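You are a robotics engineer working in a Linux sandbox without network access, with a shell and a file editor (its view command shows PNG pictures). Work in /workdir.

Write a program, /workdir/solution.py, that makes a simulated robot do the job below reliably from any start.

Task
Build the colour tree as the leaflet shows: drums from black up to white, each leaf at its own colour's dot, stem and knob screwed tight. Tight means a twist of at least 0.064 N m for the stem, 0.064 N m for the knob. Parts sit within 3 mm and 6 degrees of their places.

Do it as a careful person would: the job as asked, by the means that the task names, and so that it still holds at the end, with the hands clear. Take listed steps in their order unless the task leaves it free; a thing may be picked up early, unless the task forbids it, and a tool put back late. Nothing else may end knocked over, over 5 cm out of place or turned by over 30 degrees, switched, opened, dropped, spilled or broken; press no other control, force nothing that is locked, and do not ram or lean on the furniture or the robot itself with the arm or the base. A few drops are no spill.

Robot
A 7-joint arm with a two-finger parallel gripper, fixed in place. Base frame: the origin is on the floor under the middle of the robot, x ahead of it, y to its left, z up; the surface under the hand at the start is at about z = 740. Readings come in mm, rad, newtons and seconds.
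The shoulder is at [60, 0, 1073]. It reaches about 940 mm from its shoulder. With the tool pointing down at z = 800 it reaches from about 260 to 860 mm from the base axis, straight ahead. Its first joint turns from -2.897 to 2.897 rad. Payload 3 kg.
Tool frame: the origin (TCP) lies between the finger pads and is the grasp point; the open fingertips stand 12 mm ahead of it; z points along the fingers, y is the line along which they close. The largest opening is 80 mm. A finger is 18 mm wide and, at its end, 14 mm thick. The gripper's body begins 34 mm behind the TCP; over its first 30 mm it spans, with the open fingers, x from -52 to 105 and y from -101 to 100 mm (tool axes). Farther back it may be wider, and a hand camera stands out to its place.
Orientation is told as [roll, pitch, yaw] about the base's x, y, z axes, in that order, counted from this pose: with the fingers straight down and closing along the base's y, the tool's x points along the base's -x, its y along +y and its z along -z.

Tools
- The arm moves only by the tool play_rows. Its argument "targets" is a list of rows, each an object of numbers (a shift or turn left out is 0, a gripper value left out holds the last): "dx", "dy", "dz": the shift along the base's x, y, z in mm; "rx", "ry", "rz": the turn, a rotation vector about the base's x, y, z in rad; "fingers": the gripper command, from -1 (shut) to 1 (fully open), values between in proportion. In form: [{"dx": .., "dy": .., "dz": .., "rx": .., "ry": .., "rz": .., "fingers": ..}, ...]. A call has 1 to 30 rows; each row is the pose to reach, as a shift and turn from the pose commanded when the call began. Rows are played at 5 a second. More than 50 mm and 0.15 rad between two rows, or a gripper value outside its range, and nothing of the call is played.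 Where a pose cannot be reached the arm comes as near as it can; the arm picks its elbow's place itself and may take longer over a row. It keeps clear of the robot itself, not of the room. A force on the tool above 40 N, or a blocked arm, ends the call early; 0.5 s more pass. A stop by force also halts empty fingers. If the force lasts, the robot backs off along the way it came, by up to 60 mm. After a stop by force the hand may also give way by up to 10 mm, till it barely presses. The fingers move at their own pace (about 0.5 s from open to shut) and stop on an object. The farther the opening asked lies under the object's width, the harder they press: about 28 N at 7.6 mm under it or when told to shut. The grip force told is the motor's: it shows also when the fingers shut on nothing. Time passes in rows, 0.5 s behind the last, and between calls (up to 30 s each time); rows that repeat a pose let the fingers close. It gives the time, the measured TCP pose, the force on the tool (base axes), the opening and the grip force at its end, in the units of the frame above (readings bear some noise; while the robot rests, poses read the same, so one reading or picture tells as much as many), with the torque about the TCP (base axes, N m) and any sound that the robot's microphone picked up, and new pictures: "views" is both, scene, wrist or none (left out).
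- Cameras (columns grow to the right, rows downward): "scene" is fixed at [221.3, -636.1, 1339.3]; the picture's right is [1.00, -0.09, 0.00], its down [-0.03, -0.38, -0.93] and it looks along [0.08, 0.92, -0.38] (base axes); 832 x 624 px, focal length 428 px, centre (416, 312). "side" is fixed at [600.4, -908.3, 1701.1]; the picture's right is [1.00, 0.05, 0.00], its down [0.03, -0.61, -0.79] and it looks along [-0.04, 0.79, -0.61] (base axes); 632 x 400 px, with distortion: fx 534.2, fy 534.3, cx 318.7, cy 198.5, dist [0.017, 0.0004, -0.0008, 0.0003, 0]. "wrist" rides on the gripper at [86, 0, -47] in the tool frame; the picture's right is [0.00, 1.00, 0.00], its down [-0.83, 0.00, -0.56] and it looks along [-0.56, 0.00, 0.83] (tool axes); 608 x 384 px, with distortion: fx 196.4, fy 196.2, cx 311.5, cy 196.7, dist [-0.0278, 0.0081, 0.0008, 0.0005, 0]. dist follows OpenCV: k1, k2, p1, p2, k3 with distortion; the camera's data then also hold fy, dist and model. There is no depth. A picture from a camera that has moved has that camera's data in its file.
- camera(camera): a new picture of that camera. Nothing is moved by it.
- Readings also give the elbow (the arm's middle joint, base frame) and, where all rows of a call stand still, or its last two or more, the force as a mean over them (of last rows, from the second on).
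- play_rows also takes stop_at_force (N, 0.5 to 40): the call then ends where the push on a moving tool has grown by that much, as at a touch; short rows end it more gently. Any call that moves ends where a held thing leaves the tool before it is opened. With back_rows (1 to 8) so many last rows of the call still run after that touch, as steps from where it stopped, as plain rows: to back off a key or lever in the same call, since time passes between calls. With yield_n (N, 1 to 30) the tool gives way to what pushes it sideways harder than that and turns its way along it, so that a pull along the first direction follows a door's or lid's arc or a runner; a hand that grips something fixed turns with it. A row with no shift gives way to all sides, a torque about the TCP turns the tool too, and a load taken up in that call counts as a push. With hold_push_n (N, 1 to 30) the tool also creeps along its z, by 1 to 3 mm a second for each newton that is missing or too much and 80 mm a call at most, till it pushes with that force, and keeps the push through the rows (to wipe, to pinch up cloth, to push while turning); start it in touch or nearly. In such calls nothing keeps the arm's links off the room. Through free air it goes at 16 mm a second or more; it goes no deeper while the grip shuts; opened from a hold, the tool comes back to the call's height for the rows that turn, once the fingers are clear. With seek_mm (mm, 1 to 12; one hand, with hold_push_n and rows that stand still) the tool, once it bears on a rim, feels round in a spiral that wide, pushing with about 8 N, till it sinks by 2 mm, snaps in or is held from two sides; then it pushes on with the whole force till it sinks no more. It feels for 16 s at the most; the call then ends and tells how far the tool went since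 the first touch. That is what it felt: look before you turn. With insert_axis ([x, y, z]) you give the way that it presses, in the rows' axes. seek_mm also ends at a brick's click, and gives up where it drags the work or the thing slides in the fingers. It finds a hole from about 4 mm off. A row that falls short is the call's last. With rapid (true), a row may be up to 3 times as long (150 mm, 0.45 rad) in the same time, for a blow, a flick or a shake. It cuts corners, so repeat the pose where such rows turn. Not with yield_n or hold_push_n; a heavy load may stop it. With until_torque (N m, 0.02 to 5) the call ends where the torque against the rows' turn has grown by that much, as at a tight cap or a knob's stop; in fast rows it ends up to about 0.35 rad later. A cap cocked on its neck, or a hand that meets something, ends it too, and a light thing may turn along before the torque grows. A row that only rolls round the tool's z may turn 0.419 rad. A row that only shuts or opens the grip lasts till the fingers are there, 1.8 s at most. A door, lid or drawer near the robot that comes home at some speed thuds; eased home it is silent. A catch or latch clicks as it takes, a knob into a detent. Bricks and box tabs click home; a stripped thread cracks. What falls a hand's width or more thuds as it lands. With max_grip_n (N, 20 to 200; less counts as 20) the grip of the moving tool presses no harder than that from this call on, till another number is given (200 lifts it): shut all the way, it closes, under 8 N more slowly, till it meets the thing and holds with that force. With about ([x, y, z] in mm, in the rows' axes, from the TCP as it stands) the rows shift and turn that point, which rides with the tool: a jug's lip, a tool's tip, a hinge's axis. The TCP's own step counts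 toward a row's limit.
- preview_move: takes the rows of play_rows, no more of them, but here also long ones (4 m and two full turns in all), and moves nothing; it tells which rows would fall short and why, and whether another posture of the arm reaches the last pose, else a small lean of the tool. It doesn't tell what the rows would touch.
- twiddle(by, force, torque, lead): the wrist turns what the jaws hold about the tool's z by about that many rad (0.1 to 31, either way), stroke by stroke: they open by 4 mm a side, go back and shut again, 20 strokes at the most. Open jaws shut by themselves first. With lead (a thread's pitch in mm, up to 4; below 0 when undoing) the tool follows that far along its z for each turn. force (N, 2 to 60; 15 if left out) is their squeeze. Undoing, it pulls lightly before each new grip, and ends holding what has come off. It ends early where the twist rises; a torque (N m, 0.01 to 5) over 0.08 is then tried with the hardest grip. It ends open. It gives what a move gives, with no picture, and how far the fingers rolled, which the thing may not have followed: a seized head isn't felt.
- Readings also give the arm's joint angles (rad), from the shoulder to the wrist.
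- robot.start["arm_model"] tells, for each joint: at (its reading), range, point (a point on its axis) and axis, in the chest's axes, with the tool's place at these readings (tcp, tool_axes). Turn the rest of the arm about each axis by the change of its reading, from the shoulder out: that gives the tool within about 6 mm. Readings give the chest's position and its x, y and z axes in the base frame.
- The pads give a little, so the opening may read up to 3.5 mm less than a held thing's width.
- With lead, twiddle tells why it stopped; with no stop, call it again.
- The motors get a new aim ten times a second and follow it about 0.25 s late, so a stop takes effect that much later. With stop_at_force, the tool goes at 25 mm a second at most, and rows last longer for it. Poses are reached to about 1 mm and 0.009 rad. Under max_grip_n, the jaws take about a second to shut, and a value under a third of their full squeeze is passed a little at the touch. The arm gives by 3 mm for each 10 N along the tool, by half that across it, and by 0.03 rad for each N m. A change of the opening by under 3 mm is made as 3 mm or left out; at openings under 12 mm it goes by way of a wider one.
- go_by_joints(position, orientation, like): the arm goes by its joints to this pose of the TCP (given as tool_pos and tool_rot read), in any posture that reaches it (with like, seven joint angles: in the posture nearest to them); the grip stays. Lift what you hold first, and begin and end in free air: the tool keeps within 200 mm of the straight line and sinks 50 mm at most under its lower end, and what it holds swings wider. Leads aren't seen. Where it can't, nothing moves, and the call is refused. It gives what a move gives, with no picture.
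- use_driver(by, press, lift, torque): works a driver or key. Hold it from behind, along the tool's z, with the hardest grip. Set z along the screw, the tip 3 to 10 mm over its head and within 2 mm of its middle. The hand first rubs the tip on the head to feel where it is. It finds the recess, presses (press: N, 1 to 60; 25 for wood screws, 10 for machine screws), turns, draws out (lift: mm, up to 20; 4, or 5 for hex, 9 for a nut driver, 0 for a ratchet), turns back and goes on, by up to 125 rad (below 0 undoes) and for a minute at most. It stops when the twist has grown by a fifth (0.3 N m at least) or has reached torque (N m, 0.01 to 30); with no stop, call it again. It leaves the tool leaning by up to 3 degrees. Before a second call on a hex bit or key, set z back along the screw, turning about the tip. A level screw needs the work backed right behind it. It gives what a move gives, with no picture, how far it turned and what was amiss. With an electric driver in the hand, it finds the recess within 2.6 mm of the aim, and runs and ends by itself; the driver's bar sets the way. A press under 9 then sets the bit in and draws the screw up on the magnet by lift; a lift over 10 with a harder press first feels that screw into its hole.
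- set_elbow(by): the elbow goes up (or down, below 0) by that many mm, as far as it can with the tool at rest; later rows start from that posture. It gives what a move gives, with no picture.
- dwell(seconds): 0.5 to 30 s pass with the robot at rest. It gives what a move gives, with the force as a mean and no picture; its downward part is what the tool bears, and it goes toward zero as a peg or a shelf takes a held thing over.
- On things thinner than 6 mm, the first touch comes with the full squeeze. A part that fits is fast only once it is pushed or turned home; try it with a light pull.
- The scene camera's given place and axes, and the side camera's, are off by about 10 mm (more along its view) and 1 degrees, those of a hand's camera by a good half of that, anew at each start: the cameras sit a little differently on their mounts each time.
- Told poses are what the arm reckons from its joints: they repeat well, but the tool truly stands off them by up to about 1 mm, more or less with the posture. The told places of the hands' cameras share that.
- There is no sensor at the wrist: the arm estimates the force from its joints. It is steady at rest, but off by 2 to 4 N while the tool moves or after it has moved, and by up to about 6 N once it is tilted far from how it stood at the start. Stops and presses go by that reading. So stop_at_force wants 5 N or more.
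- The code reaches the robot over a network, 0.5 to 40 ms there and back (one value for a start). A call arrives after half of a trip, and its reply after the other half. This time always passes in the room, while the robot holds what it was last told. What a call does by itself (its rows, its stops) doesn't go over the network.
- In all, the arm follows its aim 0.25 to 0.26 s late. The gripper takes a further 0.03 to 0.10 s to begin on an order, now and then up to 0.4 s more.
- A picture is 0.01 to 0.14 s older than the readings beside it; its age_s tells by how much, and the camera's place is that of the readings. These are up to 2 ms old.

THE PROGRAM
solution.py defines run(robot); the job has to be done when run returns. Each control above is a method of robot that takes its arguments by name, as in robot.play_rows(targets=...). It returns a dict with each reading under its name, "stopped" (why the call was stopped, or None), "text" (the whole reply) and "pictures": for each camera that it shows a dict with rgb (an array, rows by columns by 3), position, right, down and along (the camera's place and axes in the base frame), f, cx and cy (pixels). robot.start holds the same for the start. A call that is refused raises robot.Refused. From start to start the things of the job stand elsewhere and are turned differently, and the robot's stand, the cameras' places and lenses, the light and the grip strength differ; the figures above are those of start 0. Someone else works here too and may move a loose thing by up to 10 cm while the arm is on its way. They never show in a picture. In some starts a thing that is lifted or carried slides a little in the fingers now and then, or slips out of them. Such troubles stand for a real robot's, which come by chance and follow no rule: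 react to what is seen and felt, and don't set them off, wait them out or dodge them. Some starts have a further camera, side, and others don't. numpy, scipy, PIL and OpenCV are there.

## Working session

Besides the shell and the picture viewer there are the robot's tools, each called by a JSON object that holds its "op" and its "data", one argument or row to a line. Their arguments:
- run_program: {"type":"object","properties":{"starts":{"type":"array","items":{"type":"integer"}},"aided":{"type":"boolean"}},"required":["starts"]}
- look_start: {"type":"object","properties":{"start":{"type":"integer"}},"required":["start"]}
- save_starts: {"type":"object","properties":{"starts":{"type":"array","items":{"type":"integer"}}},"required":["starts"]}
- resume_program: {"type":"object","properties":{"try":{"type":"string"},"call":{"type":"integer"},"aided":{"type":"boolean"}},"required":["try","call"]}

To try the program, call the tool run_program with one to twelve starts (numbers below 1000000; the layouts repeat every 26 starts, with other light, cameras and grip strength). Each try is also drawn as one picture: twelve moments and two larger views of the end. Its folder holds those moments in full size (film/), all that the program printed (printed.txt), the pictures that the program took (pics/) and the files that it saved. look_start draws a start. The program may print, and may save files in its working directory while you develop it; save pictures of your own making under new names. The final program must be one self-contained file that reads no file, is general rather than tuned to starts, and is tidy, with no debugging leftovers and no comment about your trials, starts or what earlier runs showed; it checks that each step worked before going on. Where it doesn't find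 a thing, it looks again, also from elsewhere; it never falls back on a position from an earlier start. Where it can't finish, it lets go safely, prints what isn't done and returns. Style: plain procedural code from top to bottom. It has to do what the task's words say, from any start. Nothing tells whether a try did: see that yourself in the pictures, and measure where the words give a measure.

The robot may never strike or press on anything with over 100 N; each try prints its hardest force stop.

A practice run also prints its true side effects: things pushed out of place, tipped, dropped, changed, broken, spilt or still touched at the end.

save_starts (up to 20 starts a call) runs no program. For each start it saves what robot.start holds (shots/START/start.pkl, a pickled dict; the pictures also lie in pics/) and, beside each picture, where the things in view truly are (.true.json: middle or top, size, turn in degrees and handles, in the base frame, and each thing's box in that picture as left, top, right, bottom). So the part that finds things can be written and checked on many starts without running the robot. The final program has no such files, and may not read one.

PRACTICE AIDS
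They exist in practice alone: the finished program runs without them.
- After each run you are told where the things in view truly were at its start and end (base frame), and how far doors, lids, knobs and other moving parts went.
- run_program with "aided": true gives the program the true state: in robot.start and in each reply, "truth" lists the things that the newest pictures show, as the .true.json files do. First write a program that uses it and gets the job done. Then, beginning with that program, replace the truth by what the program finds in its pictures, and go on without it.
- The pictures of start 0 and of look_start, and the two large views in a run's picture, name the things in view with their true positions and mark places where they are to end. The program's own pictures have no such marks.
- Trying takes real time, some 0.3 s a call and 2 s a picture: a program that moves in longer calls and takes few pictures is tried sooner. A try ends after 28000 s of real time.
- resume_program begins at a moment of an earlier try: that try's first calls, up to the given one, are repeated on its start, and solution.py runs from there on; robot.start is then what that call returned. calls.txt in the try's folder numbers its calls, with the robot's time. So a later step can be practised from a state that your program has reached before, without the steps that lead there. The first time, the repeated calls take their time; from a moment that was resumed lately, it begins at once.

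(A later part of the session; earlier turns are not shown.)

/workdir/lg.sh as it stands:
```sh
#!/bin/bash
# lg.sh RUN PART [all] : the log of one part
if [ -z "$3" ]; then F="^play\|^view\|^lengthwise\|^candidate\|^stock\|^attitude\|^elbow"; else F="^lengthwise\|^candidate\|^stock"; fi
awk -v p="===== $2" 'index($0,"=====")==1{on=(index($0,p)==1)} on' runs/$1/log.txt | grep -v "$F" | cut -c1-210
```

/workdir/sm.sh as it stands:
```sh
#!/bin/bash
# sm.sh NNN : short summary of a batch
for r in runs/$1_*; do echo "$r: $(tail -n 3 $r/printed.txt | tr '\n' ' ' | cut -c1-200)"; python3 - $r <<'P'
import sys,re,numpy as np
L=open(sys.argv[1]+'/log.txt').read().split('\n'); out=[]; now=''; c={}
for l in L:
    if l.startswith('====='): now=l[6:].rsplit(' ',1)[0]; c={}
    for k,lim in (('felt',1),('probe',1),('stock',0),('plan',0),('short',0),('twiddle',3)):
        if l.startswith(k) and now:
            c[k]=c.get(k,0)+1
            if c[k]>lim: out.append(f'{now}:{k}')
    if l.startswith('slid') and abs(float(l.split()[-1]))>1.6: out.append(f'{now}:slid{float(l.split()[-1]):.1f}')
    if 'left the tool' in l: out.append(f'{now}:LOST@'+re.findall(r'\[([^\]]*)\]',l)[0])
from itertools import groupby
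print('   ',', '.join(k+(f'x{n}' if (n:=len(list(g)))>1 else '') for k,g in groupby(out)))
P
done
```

{"op": "run_program", "data": {
  "starts": [0,2,19,21,25,24,17,14,1,29,30,7],
  "aided": true
}}

```text
start 0: the program ran to its end; ended at 1036 s after 474 calls; force stops 0; side effects: none; picture: runs/024_start0/film.png
truly, at the start (base frame, mm): red colour leaf middle [773.0, 121.0, 813.0], turned -143.0 degrees; orange colour leaf middle [426.0, 558.0, 813.0], turned -152.0 degrees; yellow colour leaf middle [819.0, 60.0, 813.0], turned -143.0 degrees; lime colour leaf middle [480.0, 458.0, 813.0], turned -152.0 degrees; green colour leaf middle [408.0, 592.0, 813.0], turned -152.0 degrees; teal colour leaf middle [803.0, 95.0, 813.0], turned -143.0 degrees; light blue colour leaf middle [462.0, 491.0, 813.0], turned -152.0 degrees; dark blue colour leaf middle [842.0, 30.0, 813.0], turned -143.0 degrees; purple colour leaf middle [750.0, 151.0, 813.0], turned -143.0 degrees; pink colour leaf middle [444.0, 525.0, 813.0], turned -152.0 degrees; black drum middle [708.0, 22.0, 752.0], turned 30.0 degrees; dark grey drum middle [358.0, 266.0, 752.0], turned 98.0 degrees; mid grey drum middle [198.0, 544.0, 752.0], turned 73.0 degrees; pale grey drum middle [604.0, 108.0, 752.0], turned -38.0 degrees; white drum middle [214.0, 369.0, 752.0], turned -86.0 degrees; crown disc middle [930.0, -105.0, 747.0], turned 153.0 degrees
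truly, at the end (base frame, mm): red colour leaf middle [512.0, 230.0, 817.0], turned -135.0 degrees; orange colour leaf middle [551.0, 212.0, 817.0], turned -99.0 degrees; yellow colour leaf middle [586.0, 218.0, 817.0], turned -63.0 degrees; lime colour leaf middle [614.0, 244.0, 817.0], turned -27.0 degrees; green colour leaf middle [623.0, 286.0, 817.0], turned 9.0 degrees; teal colour leaf middle [598.0, 315.0, 817.0], turned 45.0 degrees; light blue colour leaf middle [568.0, 340.0, 817.0], turned 81.0 degrees; dark blue colour leaf middle [527.0, 331.0, 817.0], turned 117.0 degrees; purple colour leaf middle [500.0, 302.0, 817.0], turned 153.0 degrees; pink colour leaf middle [494.0, 267.0, 817.0], turned -171.0 degrees; black drum middle [558.0, 276.0, 776.0], turned 60.0 degrees; dark grey drum middle [558.0, 276.0, 800.0], turned 87.0 degrees; mid grey drum middle [558.0, 275.0, 824.0], turned 27.0 degrees; pale grey drum middle [558.0, 276.0, 848.0], turned -17.0 degrees; white drum middle [559.0, 275.0, 871.0], turned -114.0 degrees; crown disc middle [558.0, 276.0, 890.0], turned 24.0 degrees
The colour tree is built.

start 2: the program ran to its end; ended at 1102 s after 487 calls; force stops 0; side effects: none; picture: runs/024_start2/film.png
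truly, at the start (base frame, mm): red colour leaf middle [716.0, 222.0, 813.0], turned -150.0 degrees; orange colour leaf middle [262.0, 461.0, 813.0], turned -133.0 degrees; yellow colour leaf middle [754.0, 156.0, 813.0], turned -150.0 degrees; lime colour leaf middle [346.0, 383.0, 813.0], turned -133.0 degrees; green colour leaf middle [234.0, 487.0, 813.0], turned -133.0 degrees; teal colour leaf middle [742.0, 193.0, 813.0], turned -150.0 degrees; light blue colour leaf middle [318.0, 409.0, 813.0], turned -133.0 degrees; dark blue colour leaf middle [773.0, 123.0, 813.0], turned -150.0 degrees; purple colour leaf middle [697.0, 254.0, 813.0], turned -150.0 degrees; pink colour leaf middle [290.0, 435.0, 813.0], turned -133.0 degrees; black drum middle [511.0, 37.0, 752.0], turned -38.0 degrees; dark grey drum middle [321.0, 177.0, 752.0], turned 140.0 degrees; mid grey drum middle [117.0, 377.0, 752.0], turned -70.0 degrees; pale grey drum middle [631.0, 122.0, 752.0], turned -35.0 degrees; white drum middle [236.0, 348.0, 752.0], turned -178.0 degrees; crown disc middle [798.0, -126.0, 747.0], turned 60.0 degrees
truly, at the end (base frame, mm): red colour leaf middle [441.0, 227.0, 817.0], turned -135.0 degrees; orange colour leaf middle [475.0, 211.0, 817.0], turned -99.0 degrees; yellow colour leaf middle [514.0, 217.0, 817.0], turned -63.0 degrees; lime colour leaf middle [542.0, 244.0, 817.0], turned -27.0 degrees; green colour leaf middle [548.0, 285.0, 817.0], turned 9.0 degrees; teal colour leaf middle [522.0, 316.0, 817.0], turned 45.0 degrees; light blue colour leaf middle [495.0, 338.0, 817.0], turned 81.0 degrees; dark blue colour leaf middle [453.0, 331.0, 817.0], turned 117.0 degrees; purple colour leaf middle [427.0, 304.0, 817.0], turned 153.0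 degrees; pink colour leaf middle [421.0, 262.0, 817.0], turned -171.0 degrees; black drum middle [485.0, 275.0, 776.0], turned -7.0 degrees; dark grey drum middle [485.0, 275.0, 800.0], turned 137.0 degrees; mid grey drum middle [485.0, 275.0, 824.0], turned -118.0 degrees; pale grey drum middle [485.0, 275.0, 848.0], turned -14.0 degrees; white drum middle [485.0, 275.0, 871.0], turned -163.0 degrees; crown disc middle [485.0, 275.0, 890.0], turned 87.0 degrees
The colour tree is built.

start 19: the program ran to its end; ended at 1118 s after 525 calls; force stops 0; side effects: none; picture: runs/024_start19/film.png
truly, at the start (base frame, mm): red colour leaf middle [810.0, 177.0, 813.0], turned -96.0 degrees; orange colour leaf middle [467.0, 566.0, 813.0], turned -120.0 degrees; yellow colour leaf middle [885.0, 170.0, 813.0], turned -95.0 degrees; lime colour leaf middle [565.0, 508.0, 813.0], turned -120.0 degrees; green colour leaf middle [434.0, 585.0, 813.0], turned -120.0 degrees; teal colour leaf middle [848.0, 182.0, 813.0], turned -96.0 degrees; light blue colour leaf middle [532.0, 528.0, 813.0], turned -120.0 degrees; dark blue colour leaf middle [923.0, 166.0, 813.0], turned -96.0 degrees; purple colour leaf middle [772.0, 181.0, 813.0], turned -96.0 degrees; pink colour leaf middle [499.0, 547.0, 813.0], turned -120.0 degrees; black drum middle [770.0, -3.0, 752.0], turned -149.0 degrees; dark grey drum middle [386.0, 285.0, 752.0], turned 155.0 degrees; mid grey drum middle [356.0, 424.0, 752.0], turned 19.0 degrees; pale grey drum middle [686.0, 103.0, 752.0], turned -172.0 degrees; white drum middle [472.0, 347.0, 752.0], turned 62.0 degrees; crown disc middle [873.0, -16.0, 747.0], turned -143.0 degrees
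truly, at the end (base frame, mm): red colour leaf middle [780.0, 172.0, 813.0], turned -152.0 degrees; orange colour leaf middle [467.0, 566.0, 813.0], turned -120.0 degrees; yellow colour leaf middle [817.0, 106.0, 813.0], turned -152.0 degrees; lime colour leaf middle [565.0, 508.0, 813.0], turned -120.0 degrees; green colour leaf middle [714.0, 286.0, 817.0], turned 4.0 degrees; teal colour leaf middle [694.0, 318.0, 817.0], turned 40.0 degrees; light blue colour leaf middle [667.0, 346.0, 817.0], turned 76.0 degrees; dark blue colour leaf middle [716.0, 388.0, 761.0], turned 123.0 degrees; purple colour leaf middle [754.0, 202.0, 813.0], turned -152.0 degrees; pink colour leaf middle [499.0, 547.0, 813.0], turned -120.0 degrees; black drum middle [649.0, 285.0, 776.0], turned -122.0 degrees; dark grey drum middle [649.0, 285.0, 800.0], turned 134.0 degrees; mid grey drum middle [649.0, 284.0, 824.0], turned -12.0 degrees; pale grey drum middle [649.0, 284.0, 848.0], turned -144.0 degrees; white drum middle [921.0, 209.0, 759.0], turned -37.0 degrees; crown disc middle [873.0, -16.0, 747.0], turned -143.0 degrees
Stopped: the dark blue leaf could not be picked up.
Not done: dark blue, lime, purple, yellow, pink, red, orange, crown, knob

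start 21: the program ran to its end; ended at 1220 s after 585 calls; force stops 0; side effects: none; picture: runs/024_start21/film.png
truly, at the start (base frame, mm): red colour leaf middle [703.0, 232.0, 813.0], turned -102.0 degrees; orange colour leaf middle [385.0, 607.0, 813.0], turned -100.0 degrees; yellow colour leaf middle [777.0, 216.0, 813.0], turned -102.0 degrees; lime colour leaf middle [497.0, 587.0, 813.0], turned -100.0 degrees; green colour leaf middle [348.0, 614.0, 813.0], turned -100.0 degrees; teal colour leaf middle [742.0, 232.0, 813.0], turned -102.0 degrees; light blue colour leaf middle [460.0, 594.0, 813.0], turned -100.0 degrees; dark blue colour leaf middle [815.0, 208.0, 813.0], turned -102.0 degrees; purple colour leaf middle [666.0, 240.0, 813.0], turned -102.0 degrees; pink colour leaf middle [423.0, 600.0, 813.0], turned -100.0 degrees; black drum middle [605.0, 42.0, 752.0], turned -111.0 degrees; dark grey drum middle [267.0, 487.0, 752.0], turned -6.0 degrees; mid grey drum middle [166.0, 534.0, 752.0], turned -28.0 degrees; pale grey drum middle [514.0, 172.0, 752.0], turned 9.0 degrees; white drum middle [296.0, 414.0, 752.0], turned 137.0 degrees; crown disc middle [926.0, 100.0, 747.0], turned 123.0 degrees
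truly, at the end (base frame, mm): red colour leaf middle [475.0, 337.0, 817.0], turned -135.0 degrees; orange colour leaf middle [515.0, 317.0, 817.0], turned -99.0 degrees; yellow colour leaf middle [550.0, 322.0, 817.0], turned -63.0 degrees; lime colour leaf middle [582.0, 355.0, 817.0], turned -27.0 degrees; green colour leaf middle [586.0, 395.0, 817.0], turned 9.0 degrees; teal colour leaf middle [561.0, 424.0, 817.0], turned 45.0 degrees; light blue colour leaf middle [530.0, 446.0, 817.0], turned 81.0 degrees; dark blue colour leaf middle [493.0, 440.0, 817.0], turned 117.0 degrees; purple colour leaf middle [464.0, 408.0, 817.0], turned 153.0 degrees; pink colour leaf middle [459.0, 371.0, 817.0], turned -171.0 degrees; black drum middle [523.0, 382.0, 776.0], turned -82.0 degrees; dark grey drum middle [523.0, 382.0, 800.0], turned -50.0 degrees; mid grey drum middle [523.0, 382.0, 824.0], turned -71.0 degrees; pale grey drum middle [523.0, 382.0, 848.0], turned 24.0 degrees; white drum middle [523.0, 382.0, 871.0], turned 99.0 degrees; crown disc middle [523.0, 381.0, 890.0], turned -54.0 degrees
The colour tree is built.

start 25: the program ran to its end; ended at 1089 s after 488 calls; force stops 0; side effects: none; picture: runs/024_start25/film.png
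truly, at the start (base frame, mm): red colour leaf middle [665.0, -335.0, 813.0], turned -171.0 degrees; orange colour leaf middle [609.0, 140.0, 813.0], turned 150.0 degrees; yellow colour leaf middle [677.0, -410.0, 813.0], turned -171.0 degrees; lime colour leaf middle [552.0, 42.0, 813.0], turned 150.0 degrees; green colour leaf middle [628.0, 173.0, 813.0], turned 150.0 degrees; teal colour leaf middle [680.0, -371.0, 813.0], turned -171.0 degrees; light blue colour leaf middle [571.0, 75.0, 813.0], turned 150.0 degrees; dark blue colour leaf middle [684.0, -447.0, 813.0], turned -171.0 degrees; purple colour leaf middle [659.0, -297.0, 813.0], turned -171.0 degrees; pink colour leaf middle [590.0, 108.0, 813.0], turned 150.0 degrees; black drum middle [500.0, -389.0, 752.0], turned -153.0 degrees; dark grey drum middle [412.0, -9.0, 752.0], turned -174.0 degrees; mid grey drum middle [474.0, 270.0, 752.0], turned 4.0 degrees; pale grey drum middle [569.0, -305.0, 752.0], turned -40.0 degrees; white drum middle [414.0, 114.0, 752.0], turned 108.0 degrees; crown disc middle [416.0, -374.0, 747.0], turned 92.0 degrees
truly, at the end (base frame, mm): red colour leaf middle [524.0, -150.0, 817.0], turned -180.0 degrees; orange colour leaf middle [536.0, -185.0, 817.0], turned -144.0 degrees; yellow colour leaf middle [567.0, -211.0, 817.0], turned -108.0 degrees; lime colour leaf middle [610.0, -212.0, 817.0], turned -72.0 degrees; green colour leaf middle [642.0, -188.0, 817.0], turned -36.0 degrees; teal colour leaf middle [646.0, -150.0, 817.0], turned 0.0 degrees; light blue colour leaf middle [642.0, -112.0, 817.0], turned 36.0 degrees; dark blue colour leaf middle [609.0, -88.0, 817.0], turned 72.0 degrees; purple colour leaf middle [570.0, -88.0, 817.0], turned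 108.0 degrees; pink colour leaf middle [535.0, -114.0, 817.0], turned 144.0 degrees; black drum middle [590.0, -150.0, 776.0], turned -162.0 degrees; dark grey drum middle [589.0, -150.0, 800.0], turned 172.0 degrees; mid grey drum middle [589.0, -150.0, 824.0], turned -45.0 degrees; pale grey drum middle [589.0, -150.0, 848.0], turned -56.0 degrees; white drum middle [589.0, -150.0, 871.0], turned 89.0 degrees; crown disc middle [589.0, -149.0, 890.0], turned 92.0 degrees
The colour tree is built.

start 24: the program ran to its end; ended at 1124 s after 532 calls; force stops 0; side effects: none; picture: runs/024_start24/film.png
truly, at the start (base frame, mm): red colour leaf middle [831.0, 118.0, 813.0], turned -117.0 degrees; orange colour leaf middle [505.0, 492.0, 813.0], turned -135.0 degrees; yellow colour leaf middle [898.0, 84.0, 813.0], turned -117.0 degrees; lime colour leaf middle [586.0, 411.0, 813.0], turned -135.0 degrees; green colour leaf middle [478.0, 519.0, 813.0], turned -135.0 degrees; teal colour leaf middle [868.0, 109.0, 813.0], turned -117.0 degrees; light blue colour leaf middle [559.0, 438.0, 813.0], turned -135.0 degrees; dark blue colour leaf middle [932.0, 66.0, 813.0], turned -117.0 degrees; purple colour leaf middle [797.0, 136.0, 813.0], turned -117.0 degrees; pink colour leaf middle [532.0, 465.0, 813.0], turned -135.0 degrees; black drum middle [629.0, 42.0, 752.0], turned 69.0 degrees; dark grey drum middle [427.0, 253.0, 752.0], turned 5.0 degrees; mid grey drum middle [274.0, 357.0, 752.0], turned -97.0 degrees; pale grey drum middle [713.0, 5.0, 752.0], turned 85.0 degrees; white drum middle [418.0, 356.0, 752.0], turned 60.0 degrees; crown disc middle [875.0, -130.0, 747.0], turned 146.0 degrees
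truly, at the end (base frame, mm): red colour leaf middle [619.0, 195.0, 817.0], turned -135.0 degrees; orange colour leaf middle [655.0, 177.0, 817.0], turned -99.0 degrees; yellow colour leaf middle [696.0, 185.0, 817.0], turned -63.0 degrees; lime colour leaf middle [724.0, 213.0, 817.0], turned -27.0 degrees; green colour leaf middle [728.0, 247.0, 817.0], turned 9.0 degrees; teal colour leaf middle [707.0, 278.0, 817.0], turned 45.0 degrees; light blue colour leaf middle [675.0, 305.0, 817.0], turned 81.0 degrees; dark blue colour leaf middle [637.0, 299.0, 817.0], turned 117.0 degrees; purple colour leaf middle [606.0, 267.0, 817.0], turned 153.0 degrees; pink colour leaf middle [600.0, 232.0, 817.0], turned -171.0 degrees; black drum middle [665.0, 240.0, 776.0], turned 87.0 degrees; dark grey drum middle [664.0, 241.0, 800.0], turned -7.0 degrees; mid grey drum middle [664.0, 240.0, 824.0], turned -134.0 degrees; pale grey drum middle [664.0, 241.0, 848.0], turned 106.0 degrees; white drum middle [664.0, 240.0, 871.0], turned 36.0 degrees; crown disc middle [664.0, 240.0, 890.0], turned 83.0 degrees
The colour tree is built.

start 17: the program ran to its end; ended at 596 s after 213 calls; force stops 0; side effects: none; picture: runs/024_start17/film.png
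truly, at the start (base frame, mm): red colour leaf middle [809.0, 52.0, 813.0], turned -105.0 degrees; orange colour leaf middle [410.0, 376.0, 813.0], turned -139.0 degrees; yellow colour leaf middle [882.0, 32.0, 813.0], turned -105.0 degrees; lime colour leaf middle [485.0, 291.0, 813.0], turned -139.0 degrees; green colour leaf middle [385.0, 405.0, 813.0], turned -139.0 degrees; teal colour leaf middle [848.0, 50.0, 813.0], turned -105.0 degrees; light blue colour leaf middle [460.0, 319.0, 813.0], turned -139.0 degrees; dark blue colour leaf middle [919.0, 22.0, 813.0], turned -105.0 degrees; purple colour leaf middle [772.0, 62.0, 813.0], turned -105.0 degrees; pink colour leaf middle [435.0, 348.0, 813.0], turned -139.0 degrees; black drum middle [621.0, -144.0, 752.0], turned 5.0 degrees; dark grey drum middle [410.0, 132.0, 752.0], turned -177.0 degrees; mid grey drum middle [215.0, 408.0, 752.0], turned 110.0 degrees; pale grey drum middle [558.0, -35.0, 752.0], turned 66.0 degrees; white drum middle [371.0, 220.0, 752.0], turned -102.0 degrees; crown disc middle [690.0, -35.0, 747.0], turned 126.0 degrees
truly, at the end (base frame, mm): red colour leaf middle [809.0, 52.0, 813.0], turned -105.0 degrees; orange colour leaf middle [410.0, 376.0, 813.0], turned -139.0 degrees; yellow colour leaf middle [882.0, 32.0, 813.0], turned -105.0 degrees; lime colour leaf middle [485.0, 291.0, 813.0], turned -139.0 degrees; green colour leaf middle [385.0, 405.0, 813.0], turned -139.0 degrees; teal colour leaf middle [848.0, 50.0, 813.0], turned -105.0 degrees; light blue colour leaf middle [460.0, 319.0, 813.0], turned -139.0 degrees; dark blue colour leaf middle [919.0, 22.0, 813.0], turned -105.0 degrees; purple colour leaf middle [772.0, 62.0, 813.0], turned -105.0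 degrees; pink colour leaf middle [435.0, 348.0, 813.0], turned -139.0 degrees; black drum middle [606.0, 120.0, 776.0], turned 71.0 degrees; dark grey drum middle [410.0, 132.0, 752.0], turned -177.0 degrees; mid grey drum middle [215.0, 408.0, 752.0], turned 110.0 degrees; pale grey drum middle [558.0, -35.0, 752.0], turned 66.0 degrees; white drum middle [371.0, 220.0, 752.0], turned -102.0 degrees; crown disc middle [690.0, -35.0, 747.0], turned 126.0 degrees
Stopped: the black drum could not be picked up.
Not done: black drum, dark grey drum, mid grey drum, pale grey drum, white drum, light blue, teal, green, dark blue, lime, purple, yellow, pink, red, orange, crown, knob

start 14: the program ran to its end; ended at 1279 s after 603 calls; force stops 0; side effects: none; picture: runs/024_start14/film.png
truly, at the start (base frame, mm): red colour leaf middle [765.0, 102.0, 813.0], turned -166.0 degrees; orange colour leaf middle [316.0, 432.0, 813.0], turned -108.0 degrees; yellow colour leaf middle [783.0, 28.0, 813.0], turned -166.0 degrees; lime colour leaf middle [424.0, 396.0, 813.0], turned -108.0 degrees; green colour leaf middle [280.0, 444.0, 813.0], turned -108.0 degrees; teal colour leaf middle [782.0, 67.0, 813.0], turned -166.0 degrees; light blue colour leaf middle [388.0, 408.0, 813.0], turned -108.0 degrees; dark blue colour leaf middle [792.0, -9.0, 813.0], turned -166.0 degrees; purple colour leaf middle [756.0, 139.0, 813.0], turned -166.0 degrees; pink colour leaf middle [352.0, 420.0, 813.0], turned -108.0 degrees; black drum middle [565.0, -49.0, 752.0], turned 136.0 degrees; dark grey drum middle [335.0, 257.0, 752.0], turned -37.0 degrees; mid grey drum middle [162.0, 424.0, 752.0], turned 113.0 degrees; pale grey drum middle [607.0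, 46.0, 752.0], turned 142.0 degrees; white drum middle [252.0, 314.0, 752.0], turned 23.0 degrees; crown disc middle [675.0, -135.0, 747.0], turned 82.0 degrees
truly, at the end (base frame, mm): red colour leaf middle [479.0, 194.0, 817.0], turned -135.0 degrees; orange colour leaf middle [515.0, 177.0, 817.0], turned -99.0 degrees; yellow colour leaf middle [554.0, 184.0, 817.0], turned -63.0 degrees; lime colour leaf middle [579.0, 211.0, 817.0], turned -27.0 degrees; green colour leaf middle [587.0, 247.0, 817.0], turned 9.0 degrees; teal colour leaf middle [560.0, 282.0, 817.0], turned 45.0 degrees; light blue colour leaf middle [535.0, 304.0, 817.0], turned 81.0 degrees; dark blue colour leaf middle [490.0, 297.0, 817.0], turned 117.0 degrees; purple colour leaf middle [465.0, 270.0, 817.0], turned 153.0 degrees; pink colour leaf middle [459.0, 231.0, 817.0], turned -171.0 degrees; black drum middle [523.0, 240.0, 776.0], turned 171.0 degrees; dark grey drum middle [522.0, 241.0, 800.0], turned -53.0 degrees; mid grey drum middle [522.0, 241.0, 824.0], turned 50.0 degrees; pale grey drum middle [522.0, 241.0, 848.0], turned 165.0 degrees; white drum middle [523.0, 240.0, 871.0], turned -8.0 degrees; crown disc middle [522.0, 241.0, 890.0], turned 108.0 degrees
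The colour tree is built.

start 1: the program ran to its end; ended at 1083 s after 511 calls; force stops 1, the hardest at 40 N; side effects: none; picture: runs/024_start1/film.png
truly, at the start (base frame, mm): red colour leaf middle [751.0, 128.0, 813.0], turned -120.0 degrees; orange colour leaf middle [463.0, 595.0, 813.0], turned -137.0 degrees; yellow colour leaf middle [816.0, 90.0, 813.0], turned -120.0 degrees; lime colour leaf middle [541.0, 512.0, 813.0], turned -137.0 degrees; green colour leaf middle [437.0, 623.0, 813.0], turned -137.0 degrees; teal colour leaf middle [788.0, 116.0, 813.0], turned -120.0 degrees; light blue colour leaf middle [515.0, 539.0, 813.0], turned -137.0 degrees; dark blue colour leaf middle [849.0, 70.0, 813.0], turned -120.0 degrees; purple colour leaf middle [718.0, 147.0, 813.0], turned -120.0 degrees; pink colour leaf middle [489.0, 567.0, 813.0], turned -137.0 degrees; black drum middle [670.0, 61.0, 752.0], turned -51.0 degrees; dark grey drum middle [416.0, 413.0, 752.0], turned -11.0 degrees; mid grey drum middle [295.0, 448.0, 752.0], turned 116.0 degrees; pale grey drum middle [589.0, 16.0, 752.0], turned 132.0 degrees; white drum middle [308.0, 307.0, 752.0], turned -84.0 degrees; crown disc middle [500.0, 154.0, 747.0], turned 136.0 degrees
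truly, at the end (base frame, mm): red colour leaf middle [549.0, 266.0, 817.0], turned -135.0 degrees; orange colour leaf middle [581.0, 247.0, 817.0], turned -99.0 degrees; yellow colour leaf middle [624.0, 253.0, 817.0], turned -63.0 degrees; lime colour leaf middle [652.0, 282.0, 817.0], turned -27.0 degrees; green colour leaf middle [658.0, 321.0, 817.0], turned 9.0 degrees; teal colour leaf middle [634.0, 351.0, 817.0], turned 45.0 degrees; light blue colour leaf middle [601.0, 375.0, 817.0], turned 81.0 degrees; dark blue colour leaf middle [565.0, 369.0, 817.0], turned 117.0 degrees; purple colour leaf middle [535.0, 338.0, 817.0], turned 153.0 degrees; pink colour leaf middle [529.0, 303.0, 817.0], turned -171.0 degrees; black drum middle [594.0, 310.0, 776.0], turned -11.0 degrees; dark grey drum middle [594.0, 311.0, 800.0], turned -30.0 degrees; mid grey drum middle [594.0, 311.0, 824.0], turned 85.0 degrees; pale grey drum middle [594.0, 310.0, 848.0], turned 160.0 degrees; white drum middle [593.0, 311.0, 871.0], turned -105.0 degrees; crown disc middle [593.0, 311.0, 890.0], turned 148.0 degrees
The colour tree is built.

start 29: the program ran to its end; ended at 1026 s after 460 calls; force stops 0; side effects: none; picture: runs/024_start29/film.png
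truly, at the start (base frame, mm): red colour leaf middle [738.0, 218.0, 813.0], turned -168.0 degrees; orange colour leaf middle [325.0, 528.0, 813.0], turned -145.0 degrees; yellow colour leaf middle [754.0, 143.0, 813.0], turned -168.0 degrees; lime colour leaf middle [390.0, 434.0, 813.0], turned -145.0 degrees; green colour leaf middle [303.0, 559.0, 813.0], turned -145.0 degrees; teal colour leaf middle [754.0, 182.0, 813.0], turned -168.0 degrees; light blue colour leaf middle [368.0, 465.0, 813.0], turned -145.0 degrees; dark blue colour leaf middle [761.0, 106.0, 813.0], turned -168.0 degrees; purple colour leaf middle [731.0, 255.0, 813.0], turned -168.0 degrees; pink colour leaf middle [347.0, 496.0, 813.0], turned -145.0 degrees; black drum middle [680.0, 56.0, 752.0], turned 91.0 degrees; dark grey drum middle [360.0, 264.0, 752.0], turned -29.0 degrees; mid grey drum middle [132.0, 454.0, 752.0], turned 118.0 degrees; pale grey drum middle [549.0, 35.0, 752.0], turned -178.0 degrees; white drum middle [296.0, 375.0, 752.0], turned -100.0 degrees; crown disc middle [782.0, -124.0, 747.0], turned 23.0 degrees
truly, at the end (base frame, mm): red colour leaf middle [475.0, 267.0, 817.0], turned -135.0 degrees; orange colour leaf middle [516.0, 247.0, 817.0], turned -99.0 degrees; yellow colour leaf middle [555.0, 254.0, 817.0], turned -63.0 degrees; lime colour leaf middle [583.0, 283.0, 817.0], turned -27.0 degrees; green colour leaf middle [588.0, 320.0, 817.0], turned 9.0 degrees; teal colour leaf middle [563.0, 351.0, 817.0], turned 45.0 degrees; light blue colour leaf middle [531.0, 375.0, 817.0], turned 81.0 degrees; dark blue colour leaf middle [494.0, 368.0, 817.0], turned 117.0 degrees; purple colour leaf middle [466.0, 340.0, 817.0], turned 153.0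 degrees; pink colour leaf middle [460.0, 301.0, 817.0], turned -171.0 degrees; black drum middle [523.0, 310.0, 776.0], turned 135.0 degrees; dark grey drum middle [523.0, 311.0, 800.0], turned -37.0 degrees; mid grey drum middle [524.0, 311.0, 824.0], turned 71.0 degrees; pale grey drum middle [523.0, 311.0, 848.0], turned -148.0 degrees; white drum middle [523.0, 311.0, 871.0], turned -109.0 degrees; crown disc middle [523.0, 311.0, 890.0], turned 49.0 degrees
The colour tree is built.

start 30: the program ran to its end; ended at 1005 s after 437 calls; force stops 0; side effects: none; picture: runs/024_start30/film.png
truly, at the start (base frame, mm): red colour leaf middle [703.0, 142.0, 813.0], turned -118.0 degrees; orange colour leaf middle [355.0, 472.0, 813.0], turned -141.0 degrees; yellow colour leaf middle [770.0, 107.0, 813.0], turned -117.0 degrees; lime colour leaf middle [427.0, 384.0, 813.0], turned -141.0 degrees; green colour leaf middle [331.0, 502.0, 813.0], turned -141.0 degrees; teal colour leaf middle [741.0, 132.0, 813.0], turned -118.0 degrees; light blue colour leaf middle [403.0, 413.0, 813.0], turned -141.0 degrees; dark blue colour leaf middle [804.0, 89.0, 813.0], turned -118.0 degrees; purple colour leaf middle [669.0, 159.0, 813.0], turned -118.0 degrees; pink colour leaf middle [379.0, 443.0, 813.0], turned -141.0 degrees; black drum middle [550.0, -26.0, 752.0], turned -173.0 degrees; dark grey drum middle [290.0, 326.0, 752.0], turned -131.0 degrees; mid grey drum middle [225.0, 350.0, 752.0], turned -33.0 degrees; pale grey drum middle [474.0, 28.0, 752.0], turned -138.0 degrees; white drum middle [317.0, 178.0, 752.0], turned 76.0 degrees; crown disc middle [681.0, -156.0, 747.0], turned -158.0 degrees
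truly, at the end (base frame, mm): red colour leaf middle [703.0, 142.0, 813.0], turned -118.0 degrees; orange colour leaf middle [355.0, 472.0, 813.0], turned -141.0 degrees; yellow colour leaf middle [770.0, 107.0, 813.0], turned -118.0 degrees; lime colour leaf middle [427.0, 384.0, 813.0], turned -141.0 degrees; green colour leaf middle [586.0, 247.0, 817.0], turned 8.0 degrees; teal colour leaf middle [561.0, 280.0, 817.0], turned 44.0 degrees; light blue colour leaf middle [535.0, 304.0, 817.0], turned 80.0 degrees; dark blue colour leaf middle [710.0, 252.0, 758.0], turned 141.0 degrees; purple colour leaf middle [664.0, 149.0, 813.0], turned -118.0 degrees; pink colour leaf middle [379.0, 443.0, 813.0], turned -141.0 degrees; black drum middle [521.0, 240.0, 776.0], turned -142.0 degrees; dark grey drum middle [521.0, 240.0, 800.0], turned -113.0 degrees; mid grey drum middle [521.0, 240.0, 824.0], turned -71.0 degrees; pale grey drum middle [521.0, 240.0, 848.0], turned -115.0 degrees; white drum middle [521.0, 240.0, 872.0], turned 69.0 degrees; crown disc middle [681.0, -156.0, 747.0], turned -158.0 degrees
Stopped: the dark blue leaf could not be picked up.
Not done: dark blue, lime, purple, yellow, pink, red, orange, crown, knob

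start 7: the program ran to its end; ended at 1142 s after 559 calls; force stops 0; side effects: none; picture: runs/024_start7/film.png
truly, at the start (base frame, mm): red colour leaf middle [786.0, 225.0, 813.0], turned -138.0 degrees; orange colour leaf middle [438.0, 682.0, 813.0], turned -148.0 degrees; yellow colour leaf middle [836.0, 168.0, 813.0], turned -138.0 degrees; lime colour leaf middle [498.0, 585.0, 813.0], turned -148.0 degrees; green colour leaf middle [418.0, 714.0, 813.0], turned -148.0 degrees; teal colour leaf middle [817.0, 202.0, 813.0], turned -138.0 degrees; light blue colour leaf middle [478.0, 618.0, 813.0], turned -148.0 degrees; dark blue colour leaf middle [862.0, 140.0, 813.0], turned -138.0 degrees; purple colour leaf middle [761.0, 254.0, 813.0], turned -138.0 degrees; pink colour leaf middle [458.0, 650.0, 813.0], turned -148.0 degrees; black drum middle [644.0, 101.0, 752.0], turned 104.0 degrees; dark grey drum middle [407.0, 312.0, 752.0], turned -163.0 degrees; mid grey drum middle [214.0, 617.0, 752.0], turned -115.0 degrees; pale grey drum middle [689.0, 195.0, 752.0], turned 3.0 degrees; white drum middle [388.0, 515.0, 752.0], turned -13.0 degrees; crown disc middle [760.0, 70.0, 747.0], turned -162.0 degrees
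truly, at the end (base frame, mm): red colour leaf middle [548.0, 336.0, 817.0], turned -135.0 degrees; orange colour leaf middle [586.0, 318.0, 817.0], turned -99.0 degrees; yellow colour leaf middle [621.0, 323.0, 817.0], turned -63.0 degrees; lime colour leaf middle [653.0, 354.0, 817.0], turned -27.0 degrees; green colour leaf middle [659.0, 389.0, 817.0], turned 9.0 degrees; teal colour leaf middle [632.0, 424.0, 817.0], turned 45.0 degrees; light blue colour leaf middle [604.0, 446.0, 817.0], turned 81.0 degrees; dark blue colour leaf middle [564.0, 439.0, 817.0], turned 117.0 degrees; purple colour leaf middle [537.0, 411.0, 817.0], turned 153.0 degrees; pink colour leaf middle [530.0, 371.0, 817.0], turned -171.0 degrees; black drum middle [593.0, 382.0, 776.0], turned 130.0 degrees; dark grey drum middle [594.0, 382.0, 800.0], turned -168.0 degrees; mid grey drum middle [594.0, 382.0, 824.0], turned -151.0 degrees; pale grey drum middle [594.0, 382.0, 848.0], turned 68.0 degrees; white drum middle [594.0, 381.0, 871.0], turned -36.0 degrees; crown disc middle [594.0, 381.0, 890.0], turned -118.0 degrees
The colour tree is built.
```

```bash
cd /workdir; ./sm.sh 024 | cut -c1-330; ./lg.sh 024_start17 "black" | head -24
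```

```text
runs/024_start0: The colour tree is built. 
    green:LOST@415.2 595.6 902.2, green:slid9.4, dark blue:plan, dark blue:slid4.0, purple:slid3.8, pink:slid5.6, knob:slid1.7
runs/024_start1: The colour tree is built. 
    teal:LOST@787.8 117.3 902.3, green:slid-1.8, green:slid2.1, green:probe, dark blue:plan, pink:slid2.2, red:LOST@744.9 138.4 901.8
runs/024_start14: The colour tree is built. 
    black drum:stock, yellow:slid-3.8, yellow:probex5, yellow:stock, yellow:probe, red:probe, red:slid1.7, red:probe
runs/024_start17: Stopped: the black drum could not be picked up. Not done: black drum, dark grey drum, mid grey drum, pale grey drum, white drum, light blue, teal, green, dark blue, lime, purple, yellow, pink, red, or
    black drum:LOST@593.1 169.2 965.4, black drum:stockx6
runs/024_start19: Stopped: the dark blue leaf could not be picked up. Not done: dark blue, lime, purple, yellow, pink, red, orange, crown, knob 
    pale grey drum:stock, teal:plan, dark blue:LOST@613.2 354.4 916.1, dark blue:stockx7
runs/024_start2: The colour tree is built. 
    black drum:stock, green:probex2
runs/024_start21: The colour tree is built. 
    dark blue:plan, yellow:probex5, yellow:stock, yellow:probe
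runs/024_start24: The colour tree is built. 
    stem:felt, teal:plan, red:plan
runs/024_start25: The colour tree is built. 
    black drum:felt, pale grey drum:feltx12, green:slid-2.9, green:slid3.4, green:probe, dark blue:slid5.6
runs/024_start29: The colour tree is built. 
    green:slid-3.2, green:slid3.4, green:probe, dark blue:slid6.7, red:slid-1.9, red:slid2.0, red:probe, crown:slid6.4, knob:slid4.2
runs/024_start30: Stopped: the dark blue leaf could not be picked up. Not done: dark blue, lime, purple, yellow, pink, red, orange, crown, knob 
    light blue:slid7.0, light blue:probe, dark blue:LOST@ 652.2  190.  1036.4, dark blue:stockx7
runs/024_start7: The colour tree is built. 
    stem:felt, mid grey drum:slid15.4, light blue:slid3.3, green:plan, dark blue:plan, purple:slid4.2, red:plan
===== black drum 226.2
true black drum [621.0, -144.0, 752.0] [ -0.2   0.2 203.4] tilt 0 yaw 5.0 [740.0, 764.0]
sight black drum [ 620.132 -143.994  740.   ] [-0.7  0.1  0. ] 0.362
true black drum [621.0, -144.0, 752.0] [-0.7 -0.4 42. ] tilt 0 yaw 5.0 [740.0, 764.0]
sight black drum [ 620.832 -143.594  740.   ] [0.7 0.4 0. ] 0.409
held black drum [-0.246  0.    18.399] 39.1
true black drum [606.0, 120.0, 776.0] [-152.9  -49.8  282.6] tilt 0 yaw 71.0 [764.0, 788.0]
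true black drum [606.0, 120.0, 776.0] [ -61.2 -313.6  291.5] tilt 0 yaw 71.0 [764.0, 788.0]
true black drum [606.0, 120.0, 776.0] [ 199.3 -484.   324. ] tilt 0 yaw 71.0 [764.0, 788.0]
true black drum [606.0, 120.0, 776.0] [ 229.  -364.6  328.7] tilt 0 yaw 71.0 [764.0, 788.0]
true black drum [606.0, 120.0, 776.0] [ 136.1 -211.3  317.6] tilt 0 yaw 71.0 [764.0, 788.0]
true black drum [606.0, 120.0, 776.0] [105.2 116.7 314.1] tilt 0 yaw 71.0 [764.0, 788.0]
true black drum [606.0, 120.0, 776.0] [170.  282.2 321.7] tilt 0 yaw 71.0 [764.0, 788.0]
true black drum [606.0, 120.0, 776.0] [138.1 405.5 315.9] tilt 0 yaw 71.0 [764.0, 788.0]
true black drum [606.0, 120.0, 776.0] [-108.9  222.2  287.5] tilt 0 yaw 71.0 [764.0, 788.0]
true black drum [606.0, 120.0, 776.0] [-57.6 258.  179.1] tilt 0 yaw 71.0 [764.0, 788.0]
sight black drum [ 615.132 -142.494  740.   ] [-5.7  1.1  0. ] 0.004
true black drum [606.0, 120.0, 776.0] [-151.7  -51.1  282.5] tilt 0 yaw 71.0 [764.0, 788.0]
true black drum [606.0, 120.0, 776.0] [ -59.1 -309.6  294.4] tilt 0 yaw 71.0 [764.0, 788.0]
true black drum [606.0, 120.0, 776.0] [ 198.6 -482.9  326. ] tilt 0 yaw 71.0 [764.0, 788.0]
true black drum [606.0, 120.0, 776.0] [ 229.4 -364.5  328.1] tilt 0 yaw 71.0 [764.0, 788.0]
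true black drum [606.0, 120.0, 776.0] [ 138.4 -213.2  316.8] tilt 0 yaw 71.0 [764.0, 788.0]
true black drum [606.0, 120.0, 776.0] [105.5 116.  314.7] tilt 0 yaw 71.0 [764.0, 788.0]
true black drum [606.0, 120.0, 776.0] [168.6 281.8 322.9] tilt 0 yaw 71.0 [764.0, 788.0]
```

```bash
cd /workdir && grep "^base\|^=====\|left the tool" runs/024_start19/log.txt | sed -n 1,32p | cut -c1-150; ./lg.sh 024_start19 "white" all | cut -c1-170 | head -40
```

```text
===== stem 71.4
base [630.015 276.138   0.156] [-0.08  0.35 -0.  ] 10 10 0.126
===== black drum 232.2
base [630.249 275.43    0.151] [ 0.234 -0.707 -0.005] 10 10 0.117
===== dark grey drum 264.9
base [630.023 275.331   0.152] [-0.226 -0.099  0.001] 10 10 0.09
===== mid grey drum 293.6
base [629.732 275.447   0.152] [-0.291  0.116  0.   ] 10 10 0.106
===== pale grey drum 324.1
base [630.239 275.472   0.152] [ 0.507  0.026 -0.   ] 10 10 0.116
===== white drum 415.6
base [630.019 275.163   0.152] [-0.219 -0.309  0.   ] 10 10 0.105
===== light blue 444.8
base [630.337 275.79    0.152] [0.318 0.627 0.   ] 9 9 0.125
===== teal 480.5
base [630.13  275.367   0.152] [-0.207 -0.423 -0.   ] 9 9 0.116
===== green 560.4
base [630.158 275.287   0.152] [ 0.028 -0.08   0.   ] 7 7 0.085
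===== dark blue 600.7
base [629.676 275.472   0.151] [-0.481  0.184 -0.001] 9 7 0.574
base [634.802 286.882   0.042] [-0.874 -2.589 -0.027] 6 6 0.101
base [639.39  290.179   0.038] [ 4.588  3.297 -0.004] 3 1 0.559
base [640.307 289.533   0.026] [-0.495 -1.349 -0.008] 8 6 0.63
base [645.431 292.981   5.655] [-0.876  3.449  0.035] 7 6 0.703
base [649.28  290.744   5.64 ] [ 3.849 -2.238 -0.015] 4 0 2.665
base [649.455 284.776   0.061] [-1.976 -0.205  0.026] 8 7 0.78
play [613.2 354.4 916.1] [-1.199 -0.134 -0.002] err [ 0.76  -2.495  4.911] F [0.9, 0.4, 1.1] 0.0 stopped in row 4: the held thing left the tool; the c
===== white drum 415.6
attitude [1.223 0.    0.   ] 25.947 252.334
play [473.2 347.8 954.6] [1.22  0.002 0.002] err [ 0.068  0.153 -0.4  ] F [1.1, 0.8, -0.3] 49.1  t 417.2 q3 0.433
elbow [ 0.272  0.143  0.433  2.227 -0.084  0.787 -0.461] [ 0.614  0.129  0.087  2.231 -0.016  0.784 -0.51 ] [472.7 347.5 954.2] [1.22  0.    0.002] 418.6
play [473.5 347.7 955.3] [1.22  0.    0.002] err [0.368 0.053 0.3  ] F [0.1, 0.4, 0.0] 80.1  t 419.7 q3 0.087
view 42
true white drum [472.0, 347.0, 752.0] [  1.2   0.8 203.3] tilt 0 yaw 62.0 [740.0, 764.0]
sight white drum [473.532 347.647 740.   ] [0.4 0.  0. ] 0.568
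play [473.7 348.  794.4] [1.22 0.   0.  ] err [0.168 0.353 0.4  ] F [0.6, -1.0, 0.2] 60.0  t 421.8 q3 0.026
view 43
true white drum [472.0, 347.0, 752.0] [ 1.5  1.3 42.4] tilt 0 yaw 62.0 [740.0, 764.0]
sight white drum [473.232 348.447 740.   ] [-0.3  0.8  0. ] 0.493
play [473.5 348.3 784.3] [1.22  0.002 0.   ] err [ 0.268 -0.147  0.3  ] F [1.3, -0.1, -0.1] 49.0  t 422.6 q3 0.024
play [473.4 348.5 757.7] [1.229 0.002 0.   ] err [ 0.168  0.053 -0.3  ] F [0.7, 0.4, 0.2] 49.0  t 424.7 q3 0.024
held white drum [ 0.165  0.    17.7  ] 38.9
play [473.8 348.4 782.5] [1.229 0.002 0.002] err [ 0.4 -0.2 -0.2] F [0.8, 1.5, -1.4] 38.9  t 427.1 q3 0.031
play [473.6 348.3 954.5] [1.229 0.002 0.002] err [-0.2 -0.1 -0.5] F [0.2, -0.9, -1.6] 38.9  t 428.4 q3 0.066
attitude [0.974 0.    0.   ] 75.008 171.374
play [473.6 348.3 965.2] [1.229 0.    0.002] err [0.  0.  0.2] F [0.8, 0.6, -0.9] 38.9  t 429.2 q3 0.068
play [631.2 276.1 965.8] [ 0.975 -0.002 -0.005] err [0.868 0.491 0.8  ] F [0.6, 0.4, -1.3] 38.9  t 430.5 q3 -0.098
play [629.7 275.6 949.2] [0.976 0.004 0.   ] err [-0.632 -0.009 -0.3  ] F [1.0, 0.2, -0.3] 38.9  t 431.6 q3 -0.094
play [630.6 275.5 947.1] [0.976 0.004 0.   ] err [ 0.268 -0.109 -0.4  ] F [0.7, -0.1, 0.1] 38.9  t 432.7 q3 -0.094
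view 44
true white drum [630.0, 275.0, 941.0] [0.7 0.2 6.1] tilt 0 yaw 47.0 [929.0, 953.0]
base [630.019 275.163   0.152] [-0.219 -0.309  0.   ] 10 10 0.105
play [621.8 281.  944. ] [0.976 0.002 0.   ] err [-0.042  0.078  0.5  ] F [0.7, 0.4, -0.2] 38.9  t 433.7 q3 -0.089
play [621.9 281.  927.8] [0.974 0.004 0.   ] err [0.058 0.078 6.3  ] F [0.0, 0.6, 0.8] 38.9 stopped in row 6: the force on the tool changed by as much a t 435.6 q3 -0.084
slid white drum 0.3
play [621.3 281.  931.6] [ 0.965 -0.009 -0.   ] err [-0.541  0.079 -0.201] F [1.3, 0.5, -1.5] 38.9  t 436.3 q3 -0.084
in hand white drum [-1.58   0.456 17.994] [ 0.164 -0.    18.001] 0.222
play [630.3 275.6 932. ] [ 0.972  0.002 -0.002] err [0.313 0.485 0.2  ] F [1.8, 0.1, -1.3] 38.9  t 437.8 q3 -0.087
play [630.3 275.4 879.2] [ 0.972  0.002 -0.002] err [ 0.313  0.285 -0.6  ] F [1.2, -0.5, 0.0] 38.9  t 441.9 q3 -0.077
felt white drum 0 861.2 [1.2, -0.5, 0.0] False
play [630.1 275.5 899. ] [ 0.972 -0.004  0.002] err [-0.2  0.  -0.2] F [0.2, -1.1, -1.3] 49.0  t 443.9 q3 -0.073
play [629.6 275.2 955.1] [ 0.972 -0.004  0.002] err [-0.5 -0.3  0.1] F [0.8, 0.1, -0.5] 49.0  t 444.8 q3 -0.073
```

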